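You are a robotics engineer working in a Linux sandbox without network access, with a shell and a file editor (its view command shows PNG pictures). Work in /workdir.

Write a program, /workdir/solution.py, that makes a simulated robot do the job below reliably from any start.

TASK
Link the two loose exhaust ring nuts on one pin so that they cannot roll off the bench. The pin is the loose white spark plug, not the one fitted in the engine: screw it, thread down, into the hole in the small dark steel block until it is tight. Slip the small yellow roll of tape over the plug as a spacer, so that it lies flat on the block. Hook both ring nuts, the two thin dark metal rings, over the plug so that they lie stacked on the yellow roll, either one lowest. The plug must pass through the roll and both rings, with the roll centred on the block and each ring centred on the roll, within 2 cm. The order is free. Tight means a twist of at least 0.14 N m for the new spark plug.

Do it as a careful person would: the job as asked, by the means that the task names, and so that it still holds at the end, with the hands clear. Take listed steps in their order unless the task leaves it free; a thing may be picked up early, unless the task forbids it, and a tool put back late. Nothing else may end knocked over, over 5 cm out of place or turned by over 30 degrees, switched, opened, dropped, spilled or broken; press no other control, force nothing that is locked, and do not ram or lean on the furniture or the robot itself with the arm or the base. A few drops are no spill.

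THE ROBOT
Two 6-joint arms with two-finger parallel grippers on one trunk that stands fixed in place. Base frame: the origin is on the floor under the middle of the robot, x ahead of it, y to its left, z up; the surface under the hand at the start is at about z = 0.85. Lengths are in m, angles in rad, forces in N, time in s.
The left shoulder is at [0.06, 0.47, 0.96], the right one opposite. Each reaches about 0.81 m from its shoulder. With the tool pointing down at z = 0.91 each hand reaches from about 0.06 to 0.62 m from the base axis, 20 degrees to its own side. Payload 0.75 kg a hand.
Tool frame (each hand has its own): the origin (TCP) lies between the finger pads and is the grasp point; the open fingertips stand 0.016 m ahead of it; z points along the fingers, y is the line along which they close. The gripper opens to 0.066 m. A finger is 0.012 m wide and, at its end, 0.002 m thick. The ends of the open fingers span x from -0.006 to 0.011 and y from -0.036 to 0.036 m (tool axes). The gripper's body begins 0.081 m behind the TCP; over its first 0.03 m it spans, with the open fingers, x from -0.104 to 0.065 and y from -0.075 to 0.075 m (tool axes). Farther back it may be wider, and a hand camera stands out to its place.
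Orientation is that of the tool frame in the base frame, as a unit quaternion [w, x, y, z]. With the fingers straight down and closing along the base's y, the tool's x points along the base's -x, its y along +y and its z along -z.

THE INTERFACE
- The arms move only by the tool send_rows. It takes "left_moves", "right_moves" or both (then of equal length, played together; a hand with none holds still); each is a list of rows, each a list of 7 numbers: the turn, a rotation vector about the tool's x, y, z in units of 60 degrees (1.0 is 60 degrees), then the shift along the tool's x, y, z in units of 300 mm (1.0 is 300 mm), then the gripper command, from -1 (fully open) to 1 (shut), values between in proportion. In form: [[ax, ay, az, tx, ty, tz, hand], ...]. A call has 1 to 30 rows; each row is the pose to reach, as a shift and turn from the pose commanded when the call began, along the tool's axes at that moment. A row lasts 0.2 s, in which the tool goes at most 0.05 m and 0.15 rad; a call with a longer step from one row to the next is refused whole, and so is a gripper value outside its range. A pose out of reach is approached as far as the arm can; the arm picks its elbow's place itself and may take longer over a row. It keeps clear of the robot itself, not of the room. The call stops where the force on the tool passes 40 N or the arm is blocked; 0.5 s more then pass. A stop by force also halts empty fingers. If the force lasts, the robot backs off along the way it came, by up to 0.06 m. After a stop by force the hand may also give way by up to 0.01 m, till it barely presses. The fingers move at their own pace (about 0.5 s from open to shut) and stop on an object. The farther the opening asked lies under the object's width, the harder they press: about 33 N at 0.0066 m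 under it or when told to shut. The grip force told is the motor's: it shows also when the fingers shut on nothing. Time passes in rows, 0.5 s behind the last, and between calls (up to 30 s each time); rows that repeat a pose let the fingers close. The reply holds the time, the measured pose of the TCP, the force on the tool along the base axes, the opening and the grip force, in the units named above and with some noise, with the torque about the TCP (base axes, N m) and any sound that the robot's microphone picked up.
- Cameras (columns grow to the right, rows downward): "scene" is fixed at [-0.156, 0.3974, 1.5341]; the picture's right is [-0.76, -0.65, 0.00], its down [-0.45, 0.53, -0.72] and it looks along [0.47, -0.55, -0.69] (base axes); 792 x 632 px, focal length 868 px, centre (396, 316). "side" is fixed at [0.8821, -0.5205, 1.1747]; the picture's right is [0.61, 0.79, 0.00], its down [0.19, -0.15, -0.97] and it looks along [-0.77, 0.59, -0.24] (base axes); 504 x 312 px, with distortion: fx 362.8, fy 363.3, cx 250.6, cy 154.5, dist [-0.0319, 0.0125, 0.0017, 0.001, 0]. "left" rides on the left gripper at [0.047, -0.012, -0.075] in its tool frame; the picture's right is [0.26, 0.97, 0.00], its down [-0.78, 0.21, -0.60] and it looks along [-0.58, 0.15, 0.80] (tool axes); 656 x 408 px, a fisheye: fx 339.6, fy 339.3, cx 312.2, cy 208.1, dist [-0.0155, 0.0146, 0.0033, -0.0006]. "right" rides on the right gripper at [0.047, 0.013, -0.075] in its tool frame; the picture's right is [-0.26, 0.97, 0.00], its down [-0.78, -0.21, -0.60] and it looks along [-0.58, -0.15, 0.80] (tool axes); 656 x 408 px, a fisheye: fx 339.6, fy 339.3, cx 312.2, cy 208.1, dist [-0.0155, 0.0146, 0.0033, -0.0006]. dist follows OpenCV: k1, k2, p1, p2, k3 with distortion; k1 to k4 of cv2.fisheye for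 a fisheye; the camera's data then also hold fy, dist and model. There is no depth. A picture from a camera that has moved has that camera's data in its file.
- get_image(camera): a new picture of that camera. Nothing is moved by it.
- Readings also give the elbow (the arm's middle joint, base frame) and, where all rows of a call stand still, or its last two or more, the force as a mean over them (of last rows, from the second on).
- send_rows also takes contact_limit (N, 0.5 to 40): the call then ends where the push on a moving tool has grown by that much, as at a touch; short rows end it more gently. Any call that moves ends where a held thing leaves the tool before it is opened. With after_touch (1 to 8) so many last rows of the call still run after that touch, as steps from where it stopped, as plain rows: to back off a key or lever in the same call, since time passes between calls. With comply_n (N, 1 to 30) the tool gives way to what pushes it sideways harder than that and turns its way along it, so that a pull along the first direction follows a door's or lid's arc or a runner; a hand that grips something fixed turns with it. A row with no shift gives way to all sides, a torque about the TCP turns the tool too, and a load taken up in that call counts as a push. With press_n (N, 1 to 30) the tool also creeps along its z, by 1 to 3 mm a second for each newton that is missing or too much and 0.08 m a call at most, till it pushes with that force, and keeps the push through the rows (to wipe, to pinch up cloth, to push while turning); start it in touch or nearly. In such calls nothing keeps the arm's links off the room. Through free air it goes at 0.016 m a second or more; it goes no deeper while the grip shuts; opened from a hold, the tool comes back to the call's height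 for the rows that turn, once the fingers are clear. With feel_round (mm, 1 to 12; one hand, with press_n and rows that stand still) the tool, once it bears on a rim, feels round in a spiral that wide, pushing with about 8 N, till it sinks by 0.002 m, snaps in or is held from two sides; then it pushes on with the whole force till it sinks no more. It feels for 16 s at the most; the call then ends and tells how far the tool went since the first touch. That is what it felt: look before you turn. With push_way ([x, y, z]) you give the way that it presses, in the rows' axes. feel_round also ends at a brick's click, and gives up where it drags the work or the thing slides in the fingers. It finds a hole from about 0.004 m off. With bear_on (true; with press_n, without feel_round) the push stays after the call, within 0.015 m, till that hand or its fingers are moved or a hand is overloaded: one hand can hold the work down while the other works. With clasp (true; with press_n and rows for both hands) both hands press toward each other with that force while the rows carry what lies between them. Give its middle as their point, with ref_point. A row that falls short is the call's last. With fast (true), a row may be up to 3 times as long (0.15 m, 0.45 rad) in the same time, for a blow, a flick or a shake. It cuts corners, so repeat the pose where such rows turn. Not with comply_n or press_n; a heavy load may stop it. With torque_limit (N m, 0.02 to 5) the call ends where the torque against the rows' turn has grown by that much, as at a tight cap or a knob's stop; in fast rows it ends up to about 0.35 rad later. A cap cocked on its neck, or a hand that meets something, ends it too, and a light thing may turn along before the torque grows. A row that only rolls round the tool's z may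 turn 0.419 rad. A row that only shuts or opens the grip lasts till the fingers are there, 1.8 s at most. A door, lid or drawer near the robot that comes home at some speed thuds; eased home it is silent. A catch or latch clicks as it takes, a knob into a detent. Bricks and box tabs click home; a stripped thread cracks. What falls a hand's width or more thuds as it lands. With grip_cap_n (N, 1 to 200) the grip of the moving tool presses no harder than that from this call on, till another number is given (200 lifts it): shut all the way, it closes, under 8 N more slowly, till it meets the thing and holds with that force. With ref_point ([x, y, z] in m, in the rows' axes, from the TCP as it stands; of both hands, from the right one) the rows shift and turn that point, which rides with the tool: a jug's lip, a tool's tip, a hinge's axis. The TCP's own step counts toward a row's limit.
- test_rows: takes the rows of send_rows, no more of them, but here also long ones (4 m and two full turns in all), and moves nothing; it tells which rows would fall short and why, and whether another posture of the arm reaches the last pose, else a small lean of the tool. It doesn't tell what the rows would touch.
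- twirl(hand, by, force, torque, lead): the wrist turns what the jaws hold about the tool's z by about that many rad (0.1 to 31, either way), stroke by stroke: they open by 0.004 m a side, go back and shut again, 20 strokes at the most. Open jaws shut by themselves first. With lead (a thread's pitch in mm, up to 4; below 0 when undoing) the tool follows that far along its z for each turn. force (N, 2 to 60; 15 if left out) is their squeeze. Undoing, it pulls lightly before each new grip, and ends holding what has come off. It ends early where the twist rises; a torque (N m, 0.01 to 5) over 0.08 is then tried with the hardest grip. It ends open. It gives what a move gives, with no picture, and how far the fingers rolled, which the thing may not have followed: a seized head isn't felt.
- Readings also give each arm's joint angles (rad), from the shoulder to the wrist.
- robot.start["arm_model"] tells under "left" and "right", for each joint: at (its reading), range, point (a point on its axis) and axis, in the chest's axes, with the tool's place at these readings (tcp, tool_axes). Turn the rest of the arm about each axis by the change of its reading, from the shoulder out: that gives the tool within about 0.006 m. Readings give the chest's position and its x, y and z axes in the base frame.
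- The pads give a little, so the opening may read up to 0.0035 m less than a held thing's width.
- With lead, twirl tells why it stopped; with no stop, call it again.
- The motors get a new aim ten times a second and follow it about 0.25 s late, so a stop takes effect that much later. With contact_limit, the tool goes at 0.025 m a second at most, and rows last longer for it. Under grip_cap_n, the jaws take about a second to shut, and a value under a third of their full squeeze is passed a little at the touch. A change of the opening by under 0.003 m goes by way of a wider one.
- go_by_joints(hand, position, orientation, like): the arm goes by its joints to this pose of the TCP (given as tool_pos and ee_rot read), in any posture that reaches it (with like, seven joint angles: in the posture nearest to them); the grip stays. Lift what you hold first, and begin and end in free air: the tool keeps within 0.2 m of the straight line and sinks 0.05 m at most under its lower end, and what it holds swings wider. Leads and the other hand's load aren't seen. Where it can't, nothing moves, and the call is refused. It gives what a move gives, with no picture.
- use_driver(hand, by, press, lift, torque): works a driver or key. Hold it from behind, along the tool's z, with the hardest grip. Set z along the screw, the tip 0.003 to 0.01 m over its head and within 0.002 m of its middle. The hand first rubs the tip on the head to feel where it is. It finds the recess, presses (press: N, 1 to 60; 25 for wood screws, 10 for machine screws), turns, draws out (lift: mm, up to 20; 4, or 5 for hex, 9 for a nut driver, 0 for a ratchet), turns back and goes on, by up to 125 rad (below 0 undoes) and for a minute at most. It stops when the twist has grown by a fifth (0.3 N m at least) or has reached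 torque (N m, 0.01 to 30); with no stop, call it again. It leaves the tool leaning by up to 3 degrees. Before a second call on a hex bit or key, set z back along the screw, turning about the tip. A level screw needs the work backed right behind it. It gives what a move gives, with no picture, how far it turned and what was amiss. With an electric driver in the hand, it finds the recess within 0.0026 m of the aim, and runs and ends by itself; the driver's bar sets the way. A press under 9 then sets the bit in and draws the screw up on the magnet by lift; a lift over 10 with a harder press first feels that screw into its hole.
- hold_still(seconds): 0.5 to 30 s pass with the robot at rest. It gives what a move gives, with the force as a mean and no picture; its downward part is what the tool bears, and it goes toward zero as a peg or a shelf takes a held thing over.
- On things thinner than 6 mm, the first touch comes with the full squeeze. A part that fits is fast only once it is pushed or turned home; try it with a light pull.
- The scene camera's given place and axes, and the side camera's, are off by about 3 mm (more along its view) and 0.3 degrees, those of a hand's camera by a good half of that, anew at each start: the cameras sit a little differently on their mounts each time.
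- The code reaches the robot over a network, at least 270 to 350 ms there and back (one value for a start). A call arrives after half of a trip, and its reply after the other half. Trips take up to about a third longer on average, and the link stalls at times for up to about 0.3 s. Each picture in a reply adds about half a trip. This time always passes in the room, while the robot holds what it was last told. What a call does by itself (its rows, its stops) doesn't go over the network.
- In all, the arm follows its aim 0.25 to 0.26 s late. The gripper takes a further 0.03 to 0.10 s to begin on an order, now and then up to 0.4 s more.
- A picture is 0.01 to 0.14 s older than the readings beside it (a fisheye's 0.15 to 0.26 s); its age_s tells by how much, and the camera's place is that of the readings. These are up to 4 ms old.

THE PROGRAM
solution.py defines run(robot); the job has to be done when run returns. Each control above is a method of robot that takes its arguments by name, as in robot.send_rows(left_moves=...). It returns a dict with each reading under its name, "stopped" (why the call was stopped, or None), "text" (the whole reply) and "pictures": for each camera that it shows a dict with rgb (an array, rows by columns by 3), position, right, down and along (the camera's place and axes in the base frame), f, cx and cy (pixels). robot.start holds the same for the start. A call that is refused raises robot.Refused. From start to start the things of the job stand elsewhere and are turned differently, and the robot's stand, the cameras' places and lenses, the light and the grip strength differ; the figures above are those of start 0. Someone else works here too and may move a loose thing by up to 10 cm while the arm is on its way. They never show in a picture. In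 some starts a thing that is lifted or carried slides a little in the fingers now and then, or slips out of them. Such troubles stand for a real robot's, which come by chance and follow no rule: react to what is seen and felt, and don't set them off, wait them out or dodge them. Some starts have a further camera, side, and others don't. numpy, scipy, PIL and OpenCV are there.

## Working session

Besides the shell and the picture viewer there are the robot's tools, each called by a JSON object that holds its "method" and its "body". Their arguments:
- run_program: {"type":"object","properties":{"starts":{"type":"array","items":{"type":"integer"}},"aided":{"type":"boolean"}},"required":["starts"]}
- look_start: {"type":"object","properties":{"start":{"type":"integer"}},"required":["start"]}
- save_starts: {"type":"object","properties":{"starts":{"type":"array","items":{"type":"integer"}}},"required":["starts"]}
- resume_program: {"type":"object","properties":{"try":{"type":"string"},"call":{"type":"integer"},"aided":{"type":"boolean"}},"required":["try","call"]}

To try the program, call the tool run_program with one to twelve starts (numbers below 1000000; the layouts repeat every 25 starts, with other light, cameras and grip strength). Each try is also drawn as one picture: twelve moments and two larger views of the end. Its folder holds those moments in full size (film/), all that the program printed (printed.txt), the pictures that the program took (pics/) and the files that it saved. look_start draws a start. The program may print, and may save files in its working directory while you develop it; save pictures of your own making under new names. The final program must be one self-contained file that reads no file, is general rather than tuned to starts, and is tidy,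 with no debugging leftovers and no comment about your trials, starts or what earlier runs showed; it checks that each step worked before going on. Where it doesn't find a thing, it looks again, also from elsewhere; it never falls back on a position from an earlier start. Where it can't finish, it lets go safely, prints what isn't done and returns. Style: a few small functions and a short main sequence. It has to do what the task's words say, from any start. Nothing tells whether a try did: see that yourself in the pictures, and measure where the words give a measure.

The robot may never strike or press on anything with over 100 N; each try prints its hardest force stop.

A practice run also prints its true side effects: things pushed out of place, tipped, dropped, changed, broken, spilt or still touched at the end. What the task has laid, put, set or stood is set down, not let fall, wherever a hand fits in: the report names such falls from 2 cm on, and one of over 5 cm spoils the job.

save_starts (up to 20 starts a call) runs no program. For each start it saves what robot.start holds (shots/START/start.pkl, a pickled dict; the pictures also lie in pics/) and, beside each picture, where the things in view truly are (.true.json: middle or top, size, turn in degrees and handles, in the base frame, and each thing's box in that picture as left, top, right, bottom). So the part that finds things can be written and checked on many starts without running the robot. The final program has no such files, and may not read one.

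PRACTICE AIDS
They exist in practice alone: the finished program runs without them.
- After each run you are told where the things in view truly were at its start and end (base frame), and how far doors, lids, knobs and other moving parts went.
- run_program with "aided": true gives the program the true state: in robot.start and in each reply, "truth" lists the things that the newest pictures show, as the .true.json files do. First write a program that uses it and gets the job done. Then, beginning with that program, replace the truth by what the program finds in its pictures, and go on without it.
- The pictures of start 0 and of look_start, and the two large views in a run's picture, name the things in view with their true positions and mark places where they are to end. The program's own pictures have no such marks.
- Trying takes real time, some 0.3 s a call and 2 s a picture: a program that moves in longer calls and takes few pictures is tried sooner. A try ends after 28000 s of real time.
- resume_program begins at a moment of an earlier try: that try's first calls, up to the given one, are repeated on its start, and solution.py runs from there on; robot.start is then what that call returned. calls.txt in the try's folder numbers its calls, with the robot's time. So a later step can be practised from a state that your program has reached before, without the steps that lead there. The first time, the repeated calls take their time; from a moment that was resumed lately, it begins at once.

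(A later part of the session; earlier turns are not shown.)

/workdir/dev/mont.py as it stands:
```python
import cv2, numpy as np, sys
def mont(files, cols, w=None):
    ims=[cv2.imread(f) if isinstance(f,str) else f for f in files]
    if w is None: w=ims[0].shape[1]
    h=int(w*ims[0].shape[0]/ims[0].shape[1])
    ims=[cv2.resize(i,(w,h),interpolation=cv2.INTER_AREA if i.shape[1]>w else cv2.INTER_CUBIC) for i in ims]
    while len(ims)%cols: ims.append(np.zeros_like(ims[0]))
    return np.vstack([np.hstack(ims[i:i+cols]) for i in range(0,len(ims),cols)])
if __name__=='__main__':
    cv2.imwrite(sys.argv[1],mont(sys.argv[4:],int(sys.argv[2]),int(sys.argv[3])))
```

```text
truly, at the start (base frame, m): spark plug stand middle [0.365, -0.052, 0.861], turned 141.0 degrees; insulating tape middle [0.603, -0.099, 0.86], turned -164.0 degrees; exhaust ring nut middle [0.333, 0.059, 0.854], turned 168.0 degrees; exhaust ring nut middle [0.331, 0.123, 0.855], turned 104.0 degrees; drive sprocket middle [0.389, 0.257, 0.929], turned to 0.0 degrees (shut 0.0, open 360.0); new spark plug middle [0.39, -0.15, 0.887], turned -90.0 degrees; air box cover middle [0.447, 0.288, 1.079], turned -91.0 degrees; oil filler cap middle [0.506, 0.228, 1.029], turned -90.0 degrees; gear lever middle [0.366, 0.275, 0.865], turned to -0.0 degrees (shut 0.0, open 24.0); yellow-edged page middle [0.457, 0.189, 0.85], its own corners [[0.34, 0.341, 0.85], [0.324, 0.052, 0.85], [0.573, 0.037, 0.85], [0.59, 0.327, 0.85]], 100% lying open; moped engine middle [0.475, 0.32, 0.953], turned -90.0 degrees; flywheel middle [0.391, 0.369, 0.924], turned to 0.4 degrees (shut 0.0, open 360.0); advert page middle [0.437, 0.29, 0.85], its own corners [[0.296, 0.408, 0.85], [0.289, 0.183, 0.853], [0.578,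 0.173, 0.85], [0.586, 0.397, 0.85]], 100% lying open; sale page middle [0.474, -0.265, 0.85], its own corners [[0.326, -0.118, 0.85], [0.322, -0.407, 0.854], [0.621, -0.413, 0.85], [0.626, -0.123, 0.85]], 100% lying open; black saddle middle [0.661, 0.055, 0.986], turned -91.0 degrees; taped carton middle [0.639, 0.086, 0.881], turned -91.0 degrees
truly, at the end (base frame, m): spark plug stand middle [0.364, -0.055, 0.861], turned 130.0 degrees; insulating tape middle [0.367, -0.054, 0.881], turned 168.0 degrees; exhaust ring nut middle [0.364, -0.056, 0.895], turned -161.0 degrees; exhaust ring nut middle [0.364, -0.056, 0.904], turned 100.0 degrees; air box cover middle [0.447, 0.288, 1.079], turned -91.0 degrees; black air filter middle [0.446, 0.287, 1.068], turned -91.0 degrees; flywheel middle [0.391, 0.369, 0.924], turned to 0.4 degrees (shut 0.0, open 360.0); drive sprocket middle [0.389, 0.257, 0.929], turned to 0.0 degrees (shut 0.0, open 360.0); gear lever middle [0.366, 0.275, 0.865], turned to -0.0 degrees (shut 0.0, open 24.0); moped engine middle [0.475, 0.32, 0.953], turned -90.0 degrees; oil filler cap middle [0.506, 0.228, 1.029], turned -90.0 degrees; sale page middle [0.474, -0.265, 0.85], its own corners [[0.326, -0.118, 0.85], [0.322, -0.407, 0.854], [0.621, -0.413, 0.85], [0.626, -0.123, 0.85]], 100% lying open; advert page middle [0.437, 0.29, 0.85], its own corners [[0.296, 0.408, 0.85], [0.289, 0.183, 0.853], [0.578, 0.173, 0.85], [0.586, 0.397, 0.85]], 100% lying open; rusty footrest bar middle [0.432, 0.527, 0.859], turned -90.0 degrees; new spark plug middle [0.364, -0.055, 0.894], turned -70.0 degrees
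truly, parts that move: drive sprocket turns from 0 (shut) to 360 (open) degrees: 0 at the start, 0 to 0 on the way, 0 at the end; gear lever turns from 0 (shut) to 24 (open) degrees: -0 at the start, -0 to -0 on the way, -0 at the end; flywheel turns from 0 (shut) to 360 (open) degrees: 0.4 at the start, 0.4 to 0.4 on the way, 0.4 at the end; brake arm turns from 0 (shut) to 25 (open) degrees: -0 at the start, -0 to -0 on the way, -0 at the end; left red clip turns from 0 (shut) to 80 (open) degrees: -0 at the start, -0 to -0 on the way, -0 at the end; yellow latch turns from 0 (shut) to 80 (open) degrees: -0 at the start, -0 to -0 on the way, -0 at the end; right red clip turns from 0 (shut) to 80 (open) degrees: -0 at the start, -0 to -0 on the way, -0 at the end; tool box lid turns from 0 (shut) to 100 (open) degrees: -0 at the start, -0 to -0 on the way, -0 at the end
Done.

start 307: the program ran to its end; ended at 640 s after 298 calls; force stops 0; side effects: none; picture: runs/033_start307/film.png
truly, at the start (base frame, m): spark plug stand middle [0.354, -0.159, 0.861], turned 121.0 degrees; insulating tape middle [0.58, -0.272, 0.86], turned 167.0 degrees; exhaust ring nut middle [0.375, -0.051, 0.855], turned -78.0 degrees; exhaust ring nut middle [0.29, -0.024, 0.855], turned -48.0 degrees; black air filter middle [0.396, 0.187, 1.068], turned -91.0 degrees; air box cover middle [0.397, 0.188, 1.079], turned -91.0 degrees; oil filler cap middle [0.456, 0.128, 1.029], turned -90.0 degrees; drive sprocket middle [0.339, 0.157, 0.929], turned to 0.0 degrees (shut 0.0, open 360.0); gear lever middle [0.316, 0.175, 0.865], turned to -0.0 degrees (shut 0.0, open 24.0); yellow-edged page middle [0.407, 0.089, 0.85], its own corners [[0.29, 0.241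, 0.85], [0.274, -0.049, 0.85], [0.523, -0.063, 0.85], [0.54, 0.227, 0.85]], 100% lying open; moped engine middle [0.425, 0.22, 0.953], turned -90.0 degrees; new spark plug middle [0.34, -0.25, 0.887], turned -90.0 degrees; flywheel middle [0.341, 0.269, 0.924], turned to 0.4 degrees (shut 0.0, open 360.0); advert page middle [0.387, 0.19, 0.85], its own corners [[0.246, 0.308, 0.85], [0.239, 0.083, 0.853], [0.528, 0.073, 0.85], [0.536, 0.297, 0.85]], 100% lying open; black saddle middle [0.61, -0.045, 0.986], turned -91.0 degrees; sale page middle [0.424, -0.365, 0.85], its own corners [[0.276, -0.218, 0.85], [0.271, -0.507, 0.854], [0.571, -0.513, 0.85], [0.576, -0.223, 0.85]], 100% lying open
truly, at the end (base frame, m): spark plug stand middle [0.354, -0.159, 0.861], turned 116.0 degrees; insulating tape middle [0.356, -0.158, 0.881], turned -117.0 degrees; exhaust ring nut middle [0.355, -0.16, 0.904], turned -139.0 degrees; exhaust ring nut middle [0.355, -0.16, 0.895], turned -116.0 degrees; air box cover middle [0.397, 0.188, 1.079], turned -91.0 degrees; black air filter middle [0.395, 0.187, 1.068], turned -91.0 degrees; flywheel middle [0.341, 0.269, 0.924], turned to 0.4 degrees (shut 0.0, open 360.0); old spark plug middle [0.423, 0.436, 0.969], turned -84.0 degrees; sale page middle [0.424, -0.365, 0.85], its own corners [[0.276, -0.218, 0.85], [0.271, -0.507, 0.854], [0.571, -0.513, 0.85], [0.576, -0.223, 0.85]], 100% lying open; drive sprocket middle [0.339, 0.157, 0.929], turned to 0.0 degrees (shut 0.0, open 360.0); new spark plug middle [0.354, -0.159, 0.894], turned -111.0 degrees; moped engine middle [0.425, 0.22, 0.953], turned -90.0 degrees; rusty footrest bar middle [0.382, 0.427, 0.859], turned -90.0 degrees; gear lever middle [0.316, 0.175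, 0.865], turned to -0.0 degrees (shut 0.0, open 24.0); oil filler cap middle [0.456, 0.128, 1.029], turned -90.0 degrees; advert page middle [0.387, 0.19, 0.85], its own corners [[0.246, 0.308, 0.85], [0.239, 0.083, 0.853], [0.528, 0.072, 0.85], [0.536, 0.297, 0.85]], 100% lying open
truly, parts that move: drive sprocket turns from 0 (shut) to 360 (open) degrees: 0 at the start, 0 to 0 on the way, 0 at the end; gear lever turns from 0 (shut) to 24 (open) degrees: -0 at the start, -0 to -0 on the way, -0 at the end; flywheel turns from 0 (shut) to 360 (open) degrees: 0.4 at the start, 0.4 to 0.4 on the way, 0.4 at the end; brake arm turns from 0 (shut) to 25 (open) degrees: -0 at the start, -0 to -0 on the way, -0 at the end; left red clip turns from 0 (shut) to 80 (open) degrees: -0 at the start, -0 to -0 on the way, -0 at the end; yellow latch turns from 0 (shut) to 80 (open) degrees: -0 at the start, -0 to -0 on the way, -0 at the end; right red clip turns from 0 (shut) to 80 (open) degrees: -0 at the start, -0 to -0 on the way, -0 at the end; clear organiser cover turns from 0 (shut) to 85 (open) degrees: -0 at the start, -0 to -0 on the way, -0 at the end
Done.

start 308: the program ran to its end; ended at 841 s after 363 calls; force stops 0; side effects: none; picture: runs/033_start308/film.png
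truly, at the start (base frame, m): spark plug stand middle [0.408, -0.035, 0.861], turned -78.0 degrees; insulating tape middle [0.519, -0.093, 0.86], turned 72.0 degrees; exhaust ring nut middle [0.349, 0.063, 0.855], turned -106.0 degrees; exhaust ring nut middle [0.366, 0.14, 0.855], turned 142.0 degrees; new spark plug middle [0.39, -0.15, 0.887], turned -90.0 degrees; drive sprocket middle [0.389, 0.257, 0.929], turned to 0.0 degrees (shut 0.0, open 360.0); black air filter middle [0.446, 0.287, 1.068], turned -91.0 degrees; air box cover middle [0.447, 0.288, 1.079], turned -91.0 degrees; oil filler cap middle [0.506, 0.228, 1.029], turned -90.0 degrees; gear lever middle [0.366, 0.275, 0.865], turned to -0.0 degrees (shut 0.0, open 24.0); yellow-edged page middle [0.457, 0.189, 0.85], its own corners [[0.34, 0.341, 0.85], [0.324, 0.051, 0.85], [0.573, 0.037, 0.85], [0.59, 0.327, 0.85]], 100% lying open; moped engine middle [0.475, 0.32, 0.953], turned -90.0 degrees; flywheel middle [0.391, 0.369, 0.924], turned to 0.4 degrees (shut 0.0, open 360.0); sale page middle [0.474, -0.265, 0.85], its own corners [[0.326, -0.118, 0.85], [0.322, -0.407, 0.854], [0.621, -0.413, 0.85], [0.626, -0.123, 0.85]], 100% lying open; advert page middle [0.437, 0.29, 0.85], its own corners [[0.296, 0.408, 0.85], [0.289, 0.183, 0.853], [0.578, 0.173, 0.85], [0.586, 0.397, 0.85]], 100% lying open; black saddle middle [0.661, 0.055, 0.986], turned -91.0 degrees
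truly, at the end (base frame, m): spark plug stand middle [0.409, -0.037, 0.861], turned -89.0 degrees; insulating tape middle [0.409, -0.038, 0.881], turned 77.0 degrees; exhaust ring nut middle [0.41, -0.037, 0.895], turned -84.0 degrees; exhaust ring nut middle [0.408, -0.038, 0.904], turned 156.0 degrees; air box cover middle [0.447, 0.288, 1.079], turned -91.0 degrees; black air filter middle [0.445, 0.288, 1.068], turned -91.0 degrees; flywheel middle [0.391, 0.369, 0.924], turned to 0.4 degrees (shut 0.0, open 360.0); drive sprocket middle [0.389, 0.257, 0.929], turned to 0.0 degrees (shut 0.0, open 360.0); gear lever middle [0.366, 0.275, 0.865], turned to -0.0 degrees (shut 0.0, open 24.0); moped engine middle [0.475, 0.32, 0.953], turned -90.0 degrees; oil filler cap middle [0.506, 0.228, 1.029], turned -90.0 degrees; sale page middle [0.474, -0.265, 0.85], its own corners [[0.326, -0.118, 0.85], [0.322, -0.408, 0.854], [0.621, -0.413, 0.85], [0.626, -0.123, 0.85]], 100% lying open; advert page middle [0.437, 0.29, 0.85], its own corners [[0.296, 0.408, 0.85], [0.289, 0.183, 0.853], [0.578, 0.172, 0.85], [0.586, 0.397, 0.85]], 100% lying open; rusty footrest bar middle [0.432, 0.527, 0.859], turned -90.0 degrees
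truly, parts that move: drive sprocket turns from 0 (shut) to 360 (open) degrees: 0 at the start, 0 to 0 on the way, 0 at the end; gear lever turns from 0 (shut) to 24 (open) degrees: -0 at the start, -0 to -0 on the way, -0 at the end; flywheel turns from 0 (shut) to 360 (open) degrees: 0.4 at the start, 0.4 to 0.4 on the way, 0.4 at the end; brake arm turns from 0 (shut) to 25 (open) degrees: -0 at the start, -0 to -0 on the way, -0 at the end; yellow latch turns from 0 (shut) to 80 (open) degrees: -0 at the start, -0 to -0 on the way, -0 at the end; left red clip turns from 0 (shut) to 80 (open) degrees: -0 at the start, -0 to -0 on the way, -0 at the end; right red clip turns from 0 (shut) to 80 (open) degrees: -0 at the start, -0 to -0 on the way, -0 at the end; tool box lid turns from 0 (shut) to 100 (open) degrees: -0 at the start, -0 to -0 on the way, -0 at the end
Setback: the tape has slipped out of the fingers
Done.

start 309: the program ran to its end; ended at 648 s after 308 calls; force stops 0; side effects: none; picture: runs/033_start309/film.png
truly, at the start (base frame, m): spark plug stand middle [0.346, -0.005, 0.861], turned 79.0 degrees; insulating tape middle [0.485, -0.025, 0.859], turned 52.0 degrees; exhaust ring nut middle [0.286, 0.105, 0.854], turned -19.0 degrees; exhaust ring nut middle [0.316, 0.19, 0.855], turned 142.0 degrees; new spark plug middle [0.34, -0.1, 0.887], turned -90.0 degrees; drive sprocket middle [0.339, 0.307, 0.929], turned to 0.0 degrees (shut 0.0, open 360.0); oil filler cap middle [0.456, 0.278, 1.029], turned -90.0 degrees; black air filter middle [0.396, 0.337, 1.068], turned -91.0 degrees; air box cover middle [0.397, 0.338, 1.079], turned -91.0 degrees; yellow-edged page middle [0.407, 0.239, 0.85], its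 own corners [[0.29, 0.391, 0.85], [0.274, 0.102, 0.85], [0.523, 0.087, 0.85], [0.54, 0.377, 0.85]], 100% lying open; sale page middle [0.424, -0.215, 0.85], its own corners [[0.276, -0.068, 0.85], [0.272, -0.357, 0.854], [0.571, -0.363, 0.85], [0.576, -0.073, 0.85]], 100% lying open; gear lever middle [0.316, 0.325, 0.865], turned to -0.0 degrees (shut 0.0, open 24.0); moped engine middle [0.425, 0.37, 0.953], turned -90.0 degrees; advert page middle [0.387, 0.34, 0.85], its own corners [[0.246, 0.458, 0.85], [0.239, 0.233, 0.853], [0.528, 0.223, 0.85], [0.536, 0.447, 0.85]], 100% lying open; flywheel middle [0.341, 0.419, 0.924], turned to 0.4 degrees (shut 0.0, open 360.0); black saddle middle [0.612, 0.105, 0.986], turned -91.0 degrees
truly, at the end (base frame, m): spark plug stand middle [0.347, -0.007, 0.861], turned 75.0 degrees; insulating tape middle [0.348, -0.007, 0.881], turned 64.0 degrees; exhaust ring nut middle [0.346, -0.008, 0.895], turned -42.0 degrees; exhaust ring nut middle [0.346, -0.008, 0.904], turned 131.0 degrees; air box cover middle [0.397, 0.338, 1.079], turned -91.0 degrees; black air filter middle [0.396, 0.337, 1.068], turned -91.0 degrees; flywheel middle [0.341, 0.419, 0.924], turned to 0.4 degrees (shut 0.0, open 360.0); oil filler cap middle [0.456, 0.278, 1.029], turned -90.0 degrees; moped engine middle [0.425, 0.37, 0.953], turned -90.0 degrees; advert page middle [0.387, 0.34, 0.85], its own corners [[0.246, 0.458, 0.85], [0.239, 0.233, 0.853], [0.528, 0.223, 0.85], [0.536, 0.447, 0.85]], 100% lying open; sale page middle [0.424, -0.216, 0.85], its own corners [[0.276, -0.069, 0.85], [0.272, -0.358, 0.854], [0.572, -0.363, 0.85], [0.576, -0.073, 0.85]], 100% lying open; yellow-edged page middle [0.407, 0.239, 0.85], its own corners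 [[0.29, 0.391, 0.85], [0.274, 0.102, 0.85], [0.523, 0.087, 0.85], [0.54, 0.377, 0.85]], 100% lying open
truly, parts that move: drive sprocket turns from 0 (shut) to 360 (open) degrees: 0 at the start, 0 to 0 on the way, 0 at the end; gear lever turns from 0 (shut) to 24 (open) degrees: -0 at the start, -0 to -0 on the way, -0 at the end; flywheel turns from 0 (shut) to 360 (open) degrees: 0.4 at the start, 0.4 to 0.4 on the way, 0.4 at the end; yellow latch turns from 0 (shut) to 80 (open) degrees: -0 at the start, -0 to -0 on the way, -0 at the end; left red clip turns from 0 (shut) to 80 (open) degrees: -0 at the start, -0 to -0 on the way, -0 at the end; right red clip turns from 0 (shut) to 80 (open) degrees: -0 at the start, -0 to -0 on the way, -0 at the end; tool box lid turns from 0 (shut) to 100 (open) degrees: -0 at the start, -0 to -0 on the way, -0 at the end; clear organiser cover turns from 0 (shut) to 85 (open) degrees: -0 at the start, -0 to -0 on the way, -0 at the end
Done.

start 310: the program ran to its end; ended at 670 s after 289 calls; force stops 0; side effects: none; picture: runs/033_start310/film.png
truly, at the start (base frame, m): spark plug stand middle [0.362, -0.031, 0.861], turned 106.0 degrees; insulating tape middle [0.464, -0.001, 0.859], turned -92.0 degrees; exhaust ring nut middle [0.328, 0.097, 0.855], turned 167.0 degrees; exhaust ring nut middle [0.316, 0.14, 0.855], turned 142.0 degrees; air box cover middle [0.397, 0.288, 1.079], turned -91.0 degrees; black air filter middle [0.396, 0.287, 1.068], turned -91.0 degrees; new spark plug middle [0.34, -0.15, 0.887], turned -90.0 degrees; oil filler cap middle [0.456, 0.228, 1.029], turned -90.0 degrees; drive sprocket middle [0.339, 0.257, 0.929], turned to 0.0 degrees (shut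 0.0, open 360.0); gear lever middle [0.316, 0.275, 0.865], turned to -0.0 degrees (shut 0.0, open 24.0); yellow-edged page middle [0.407, 0.189, 0.85], its own corners [[0.29, 0.341, 0.85], [0.274, 0.051, 0.85], [0.523, 0.037, 0.85], [0.54, 0.327, 0.85]], 100% lying open; moped engine middle [0.425, 0.32, 0.953], turned -90.0 degrees; sale page middle [0.424, -0.265, 0.85], its own corners [[0.276, -0.118, 0.85], [0.272, -0.407, 0.854], [0.571, -0.413, 0.85], [0.576, -0.123, 0.85]], 100% lying open; flywheel middle [0.341, 0.369, 0.924], turned to 0.4 degrees (shut 0.0, open 360.0); advert page middle [0.387, 0.29, 0.85], its own corners [[0.246, 0.408, 0.85], [0.239, 0.183, 0.853], [0.528, 0.173, 0.85], [0.536, 0.397, 0.85]], 100% lying open; black saddle middle [0.627, 0.056, 0.986], turned -81.0 degrees
truly, at the end (base frame, m): spark plug stand middle [0.361, -0.035, 0.861], turned 91.0 degrees; insulating tape middle [0.363, -0.034, 0.881], turned -70.0 degrees; exhaust ring nut middle [0.363, -0.034, 0.895], turned 161.0 degrees; exhaust ring nut middle [0.362, -0.033, 0.904], turned 160.0 degrees; air box cover middle [0.397, 0.288, 1.079], turned -91.0 degrees; black air filter middle [0.396, 0.287, 1.068], turned -91.0 degrees; flywheel middle [0.341, 0.369, 0.924], turned to 0.4 degrees (shut 0.0, open 360.0); drive sprocket middle [0.339, 0.257, 0.929], turned to 0.0 degrees (shut 0.0, open 360.0); gear lever middle [0.316, 0.275, 0.865], turned to -0.0 degrees (shut 0.0, open 24.0); oil filler cap middle [0.456, 0.228, 1.029], turned -90.0 degrees; moped engine middle [0.425, 0.32, 0.953], turned -90.0 degrees; sale page middle [0.424, -0.265, 0.85], its own corners [[0.276, -0.118, 0.85], [0.271, -0.407, 0.854], [0.571, -0.413, 0.85], [0.576, -0.123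, 0.85]], 100% lying open; advert page middle [0.387, 0.29, 0.85], its own corners [[0.246, 0.408, 0.85], [0.239, 0.183, 0.853], [0.528, 0.173, 0.85], [0.536, 0.397, 0.85]], 100% lying open; rusty footrest bar middle [0.382, 0.527, 0.859], turned -90.0 degrees; yellow-edged page middle [0.407, 0.189, 0.85], its own corners [[0.29, 0.341, 0.85], [0.274, 0.051, 0.85], [0.523, 0.037, 0.85], [0.54, 0.327, 0.85]], 100% lying open
truly, parts that move: drive sprocket turns from 0 (shut) to 360 (open) degrees: 0 at the start, 0 to 0 on the way, 0 at the end; gear lever turns from 0 (shut) to 24 (open) degrees: -0 at the start, -0 to -0 on the way, -0 at the end; flywheel turns from 0 (shut) to 360 (open) degrees: 0.4 at the start, 0.4 to 0.4 on the way, 0.4 at the end; right red clip turns from 0 (shut) to 80 (open) degrees: -0 at the start, -0 to -0 on the way, -0 at the end; left red clip turns from 0 (shut) to 80 (open) degrees: -0 at the start, -0 to -0 on the way, -0 at the end; yellow latch turns from 0 (shut) to 80 (open) degrees: -0 at the start, -0 to -0 on the way, -0 at the end
Done.

start 311: the program ran to its end; ended at 651 s after 308 calls; force stops 0; side effects: none; picture: runs/033_start311/film.png
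truly, at the start (base frame, m): spark plug stand middle [0.296, -0.029, 0.861], turned 68.0 degrees; insulating tape middle [0.488, -0.1, 0.86], turned -31.0 degrees; exhaust ring nut middle [0.328, 0.097, 0.855], turned 167.0 degrees; exhaust ring nut middle [0.316, 0.14, 0.855], turned 142.0 degrees; new spark plug middle [0.34, -0.15, 0.887], turned -90.0 degrees; black air filter middle [0.396, 0.287, 1.068], turned -91.0 degrees; oil filler cap middle [0.456, 0.228, 1.029], turned -90.0 degrees; drive sprocket middle [0.339, 0.257, 0.929], turned to 0.0 degrees (shut 0.0, open 360.0); air box cover middle [0.397, 0.288, 1.079], turned -91.0 degrees; sale page middle [0.424, -0.265, 0.85], its own corners [[0.276, -0.118, 0.85], [0.272, -0.407, 0.854], [0.571, -0.413, 0.85], [0.576, -0.123, 0.85]], 100% lying open; yellow-edged page middle [0.407, 0.189, 0.85], its own corners [[0.29, 0.341, 0.85], [0.274, 0.052, 0.85], [0.523, 0.037, 0.85], [0.54, 0.327, 0.85]], 100% lying open; gear lever middle [0.316, 0.275, 0.865], turned to -0.0 degrees (shut 0.0, open 24.0); moped engine middle [0.425, 0.32, 0.953], turned -90.0 degrees; advert page middle [0.387, 0.29, 0.85], its own corners [[0.246, 0.408, 0.85], [0.239, 0.183, 0.853], [0.528, 0.173, 0.85], [0.536, 0.397, 0.85]], 100% lying open; flywheel middle [0.341, 0.369, 0.924], turned to 0.4 degrees (shut 0.0, open 360.0); black saddle middle [0.607, 0.055, 0.986], turned -90.0 degrees
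truly, at the end (base frame, m): spark plug stand middle [0.291, -0.032, 0.861], turned 59.0 degrees; insulating tape middle [0.293, -0.032, 0.881], turned -11.0 degrees; exhaust ring nut middle [0.292, -0.032, 0.895], turned 144.0 degrees; exhaust ring nut middle [0.292, -0.032, 0.904], turned 156.0 degrees; air box cover middle [0.397, 0.288, 1.079], turned -91.0 degrees; black air filter middle [0.396, 0.287, 1.068], turned -91.0 degrees; flywheel middle [0.341, 0.369, 0.924], turned to 0.4 degrees (shut 0.0, open 360.0); drive sprocket middle [0.339, 0.257, 0.929], turned to 0.0 degrees (shut 0.0, open 360.0); gear lever middle [0.316, 0.275, 0.865], turned to -0.0 degrees (shut 0.0, open 24.0); moped engine middle [0.425, 0.32, 0.953], turned -90.0 degrees; oil filler cap middle [0.456, 0.228, 1.029], turned -90.0 degrees; sale page middle [0.424, -0.265, 0.85], its own corners [[0.276, -0.118, 0.85], [0.272, -0.407, 0.854], [0.571, -0.413, 0.85], [0.576, -0.123, 0.85]], 100% lying open; advert page middle [0.387, 0.29, 0.85], its own corners [[0.246, 0.408, 0.85], [0.239, 0.183, 0.853], [0.528, 0.173, 0.85], [0.536, 0.397, 0.85]], 100% lying open; rusty footrest bar middle [0.382, 0.527, 0.859], turned -90.0 degrees; brake arm middle [0.562, 0.344, 1.033], turned to -0.0 degrees (shut 0.0, open 25.0); yellow-edged page middle [0.407, 0.189, 0.85], its own corners [[0.29, 0.341, 0.85], [0.274, 0.051, 0.85], [0.523, 0.037, 0.85], [0.54, 0.327, 0.85]], 100% lying open
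truly, parts that move: drive sprocket turns from 0 (shut) to 360 (open) degrees: 0 at the start, 0 to 0 on the way, 0 at the end; gear lever turns from 0 (shut) to 24 (open) degrees: -0 at the start, -0 to -0 on the way, -0 at the end; flywheel turns from 0 (shut) to 360 (open) degrees: 0.4 at the start, 0.4 to 0.4 on the way, 0.4 at the end; brake arm turns from 0 (shut) to 25 (open) degrees: -0 at the start, -0 to -0 on the way, -0 at the end; yellow latch turns from 0 (shut) to 80 (open) degrees: -0 at the start, -0 to -0 on the way, -0 at the end; left red clip turns from 0 (shut) to 80 (open) degrees: -0 at the start, -0 to -0 on the way, -0 at the end; right red clip turns from 0 (shut) to 80 (open) degrees: -0 at the start, -0 to -0 on the way, -0 at the end; tool box lid turns from 0 (shut) to 100 (open) degrees: -0 at the start, -0 to -0 on the way, -0 at the end
Done.
```

```bash
cd /workdir && cmp solution.py dev/final_v27.py && python3 dev/mont.py dev/end033_a.png 3 660 runs/033_start30[0-5]/film/11_*.png && python3 dev/mont.py dev/end033_b.png 3 660 runs/033_start30[6-9]/film/11_*.png runs/033_start31*/film/11_*.png
```

```text
(no output)
```

View /workdir/dev/end033_a.png

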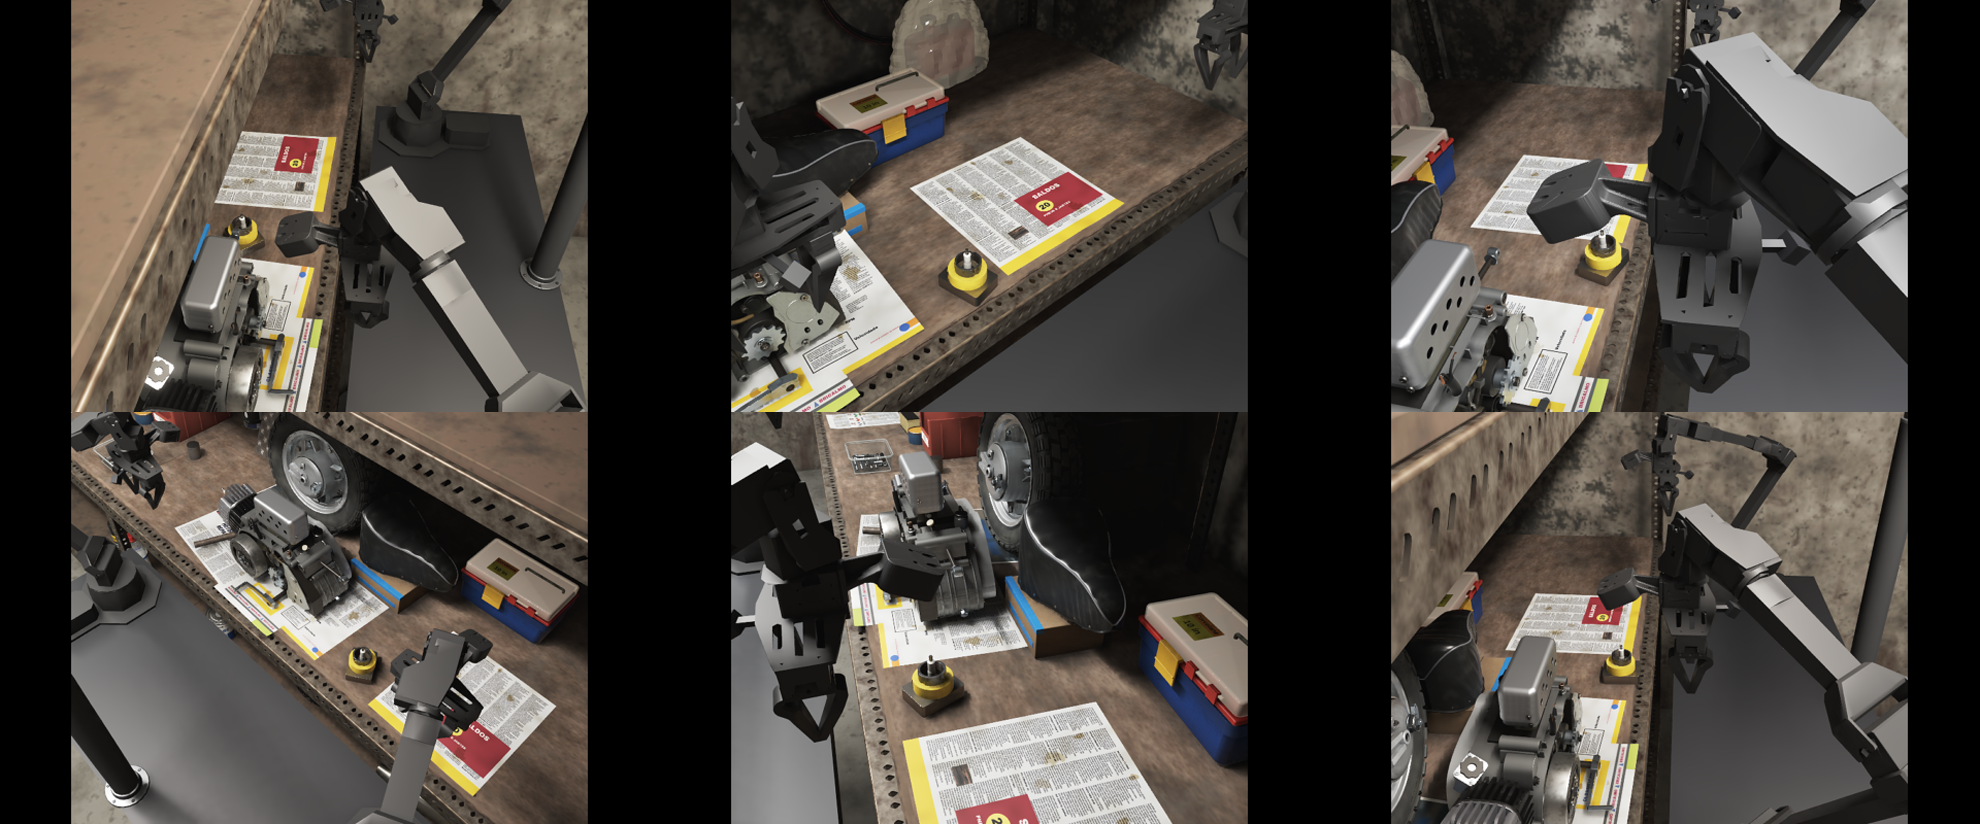

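View /workdir/dev/end033_b.png

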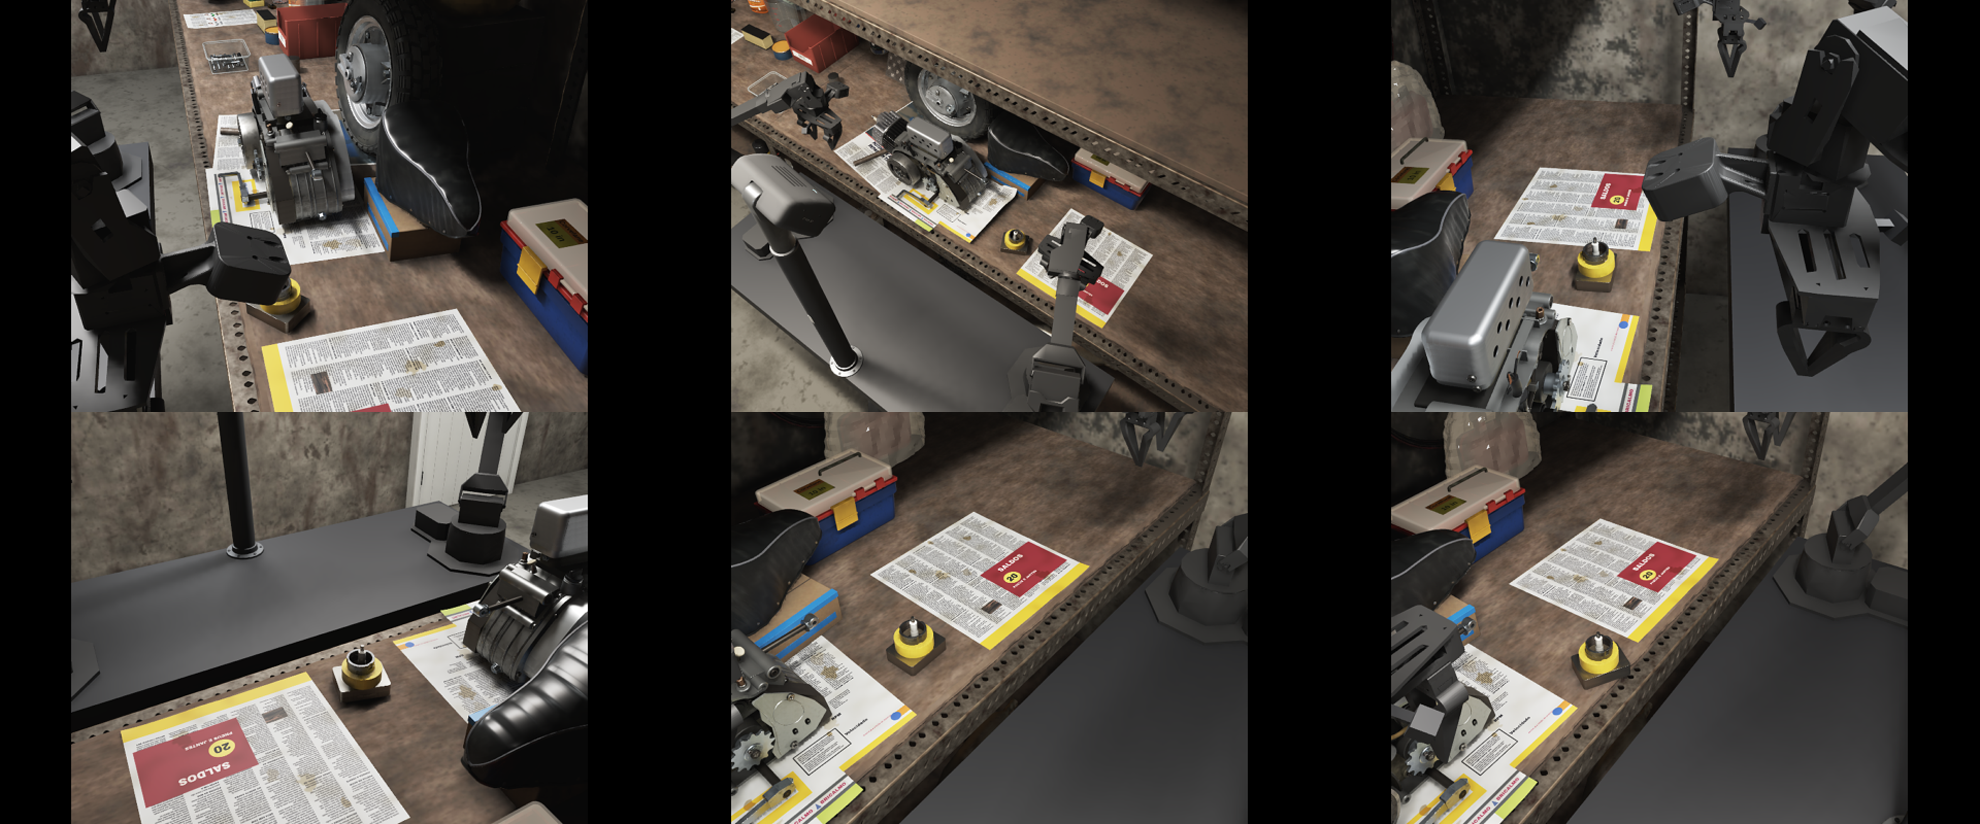

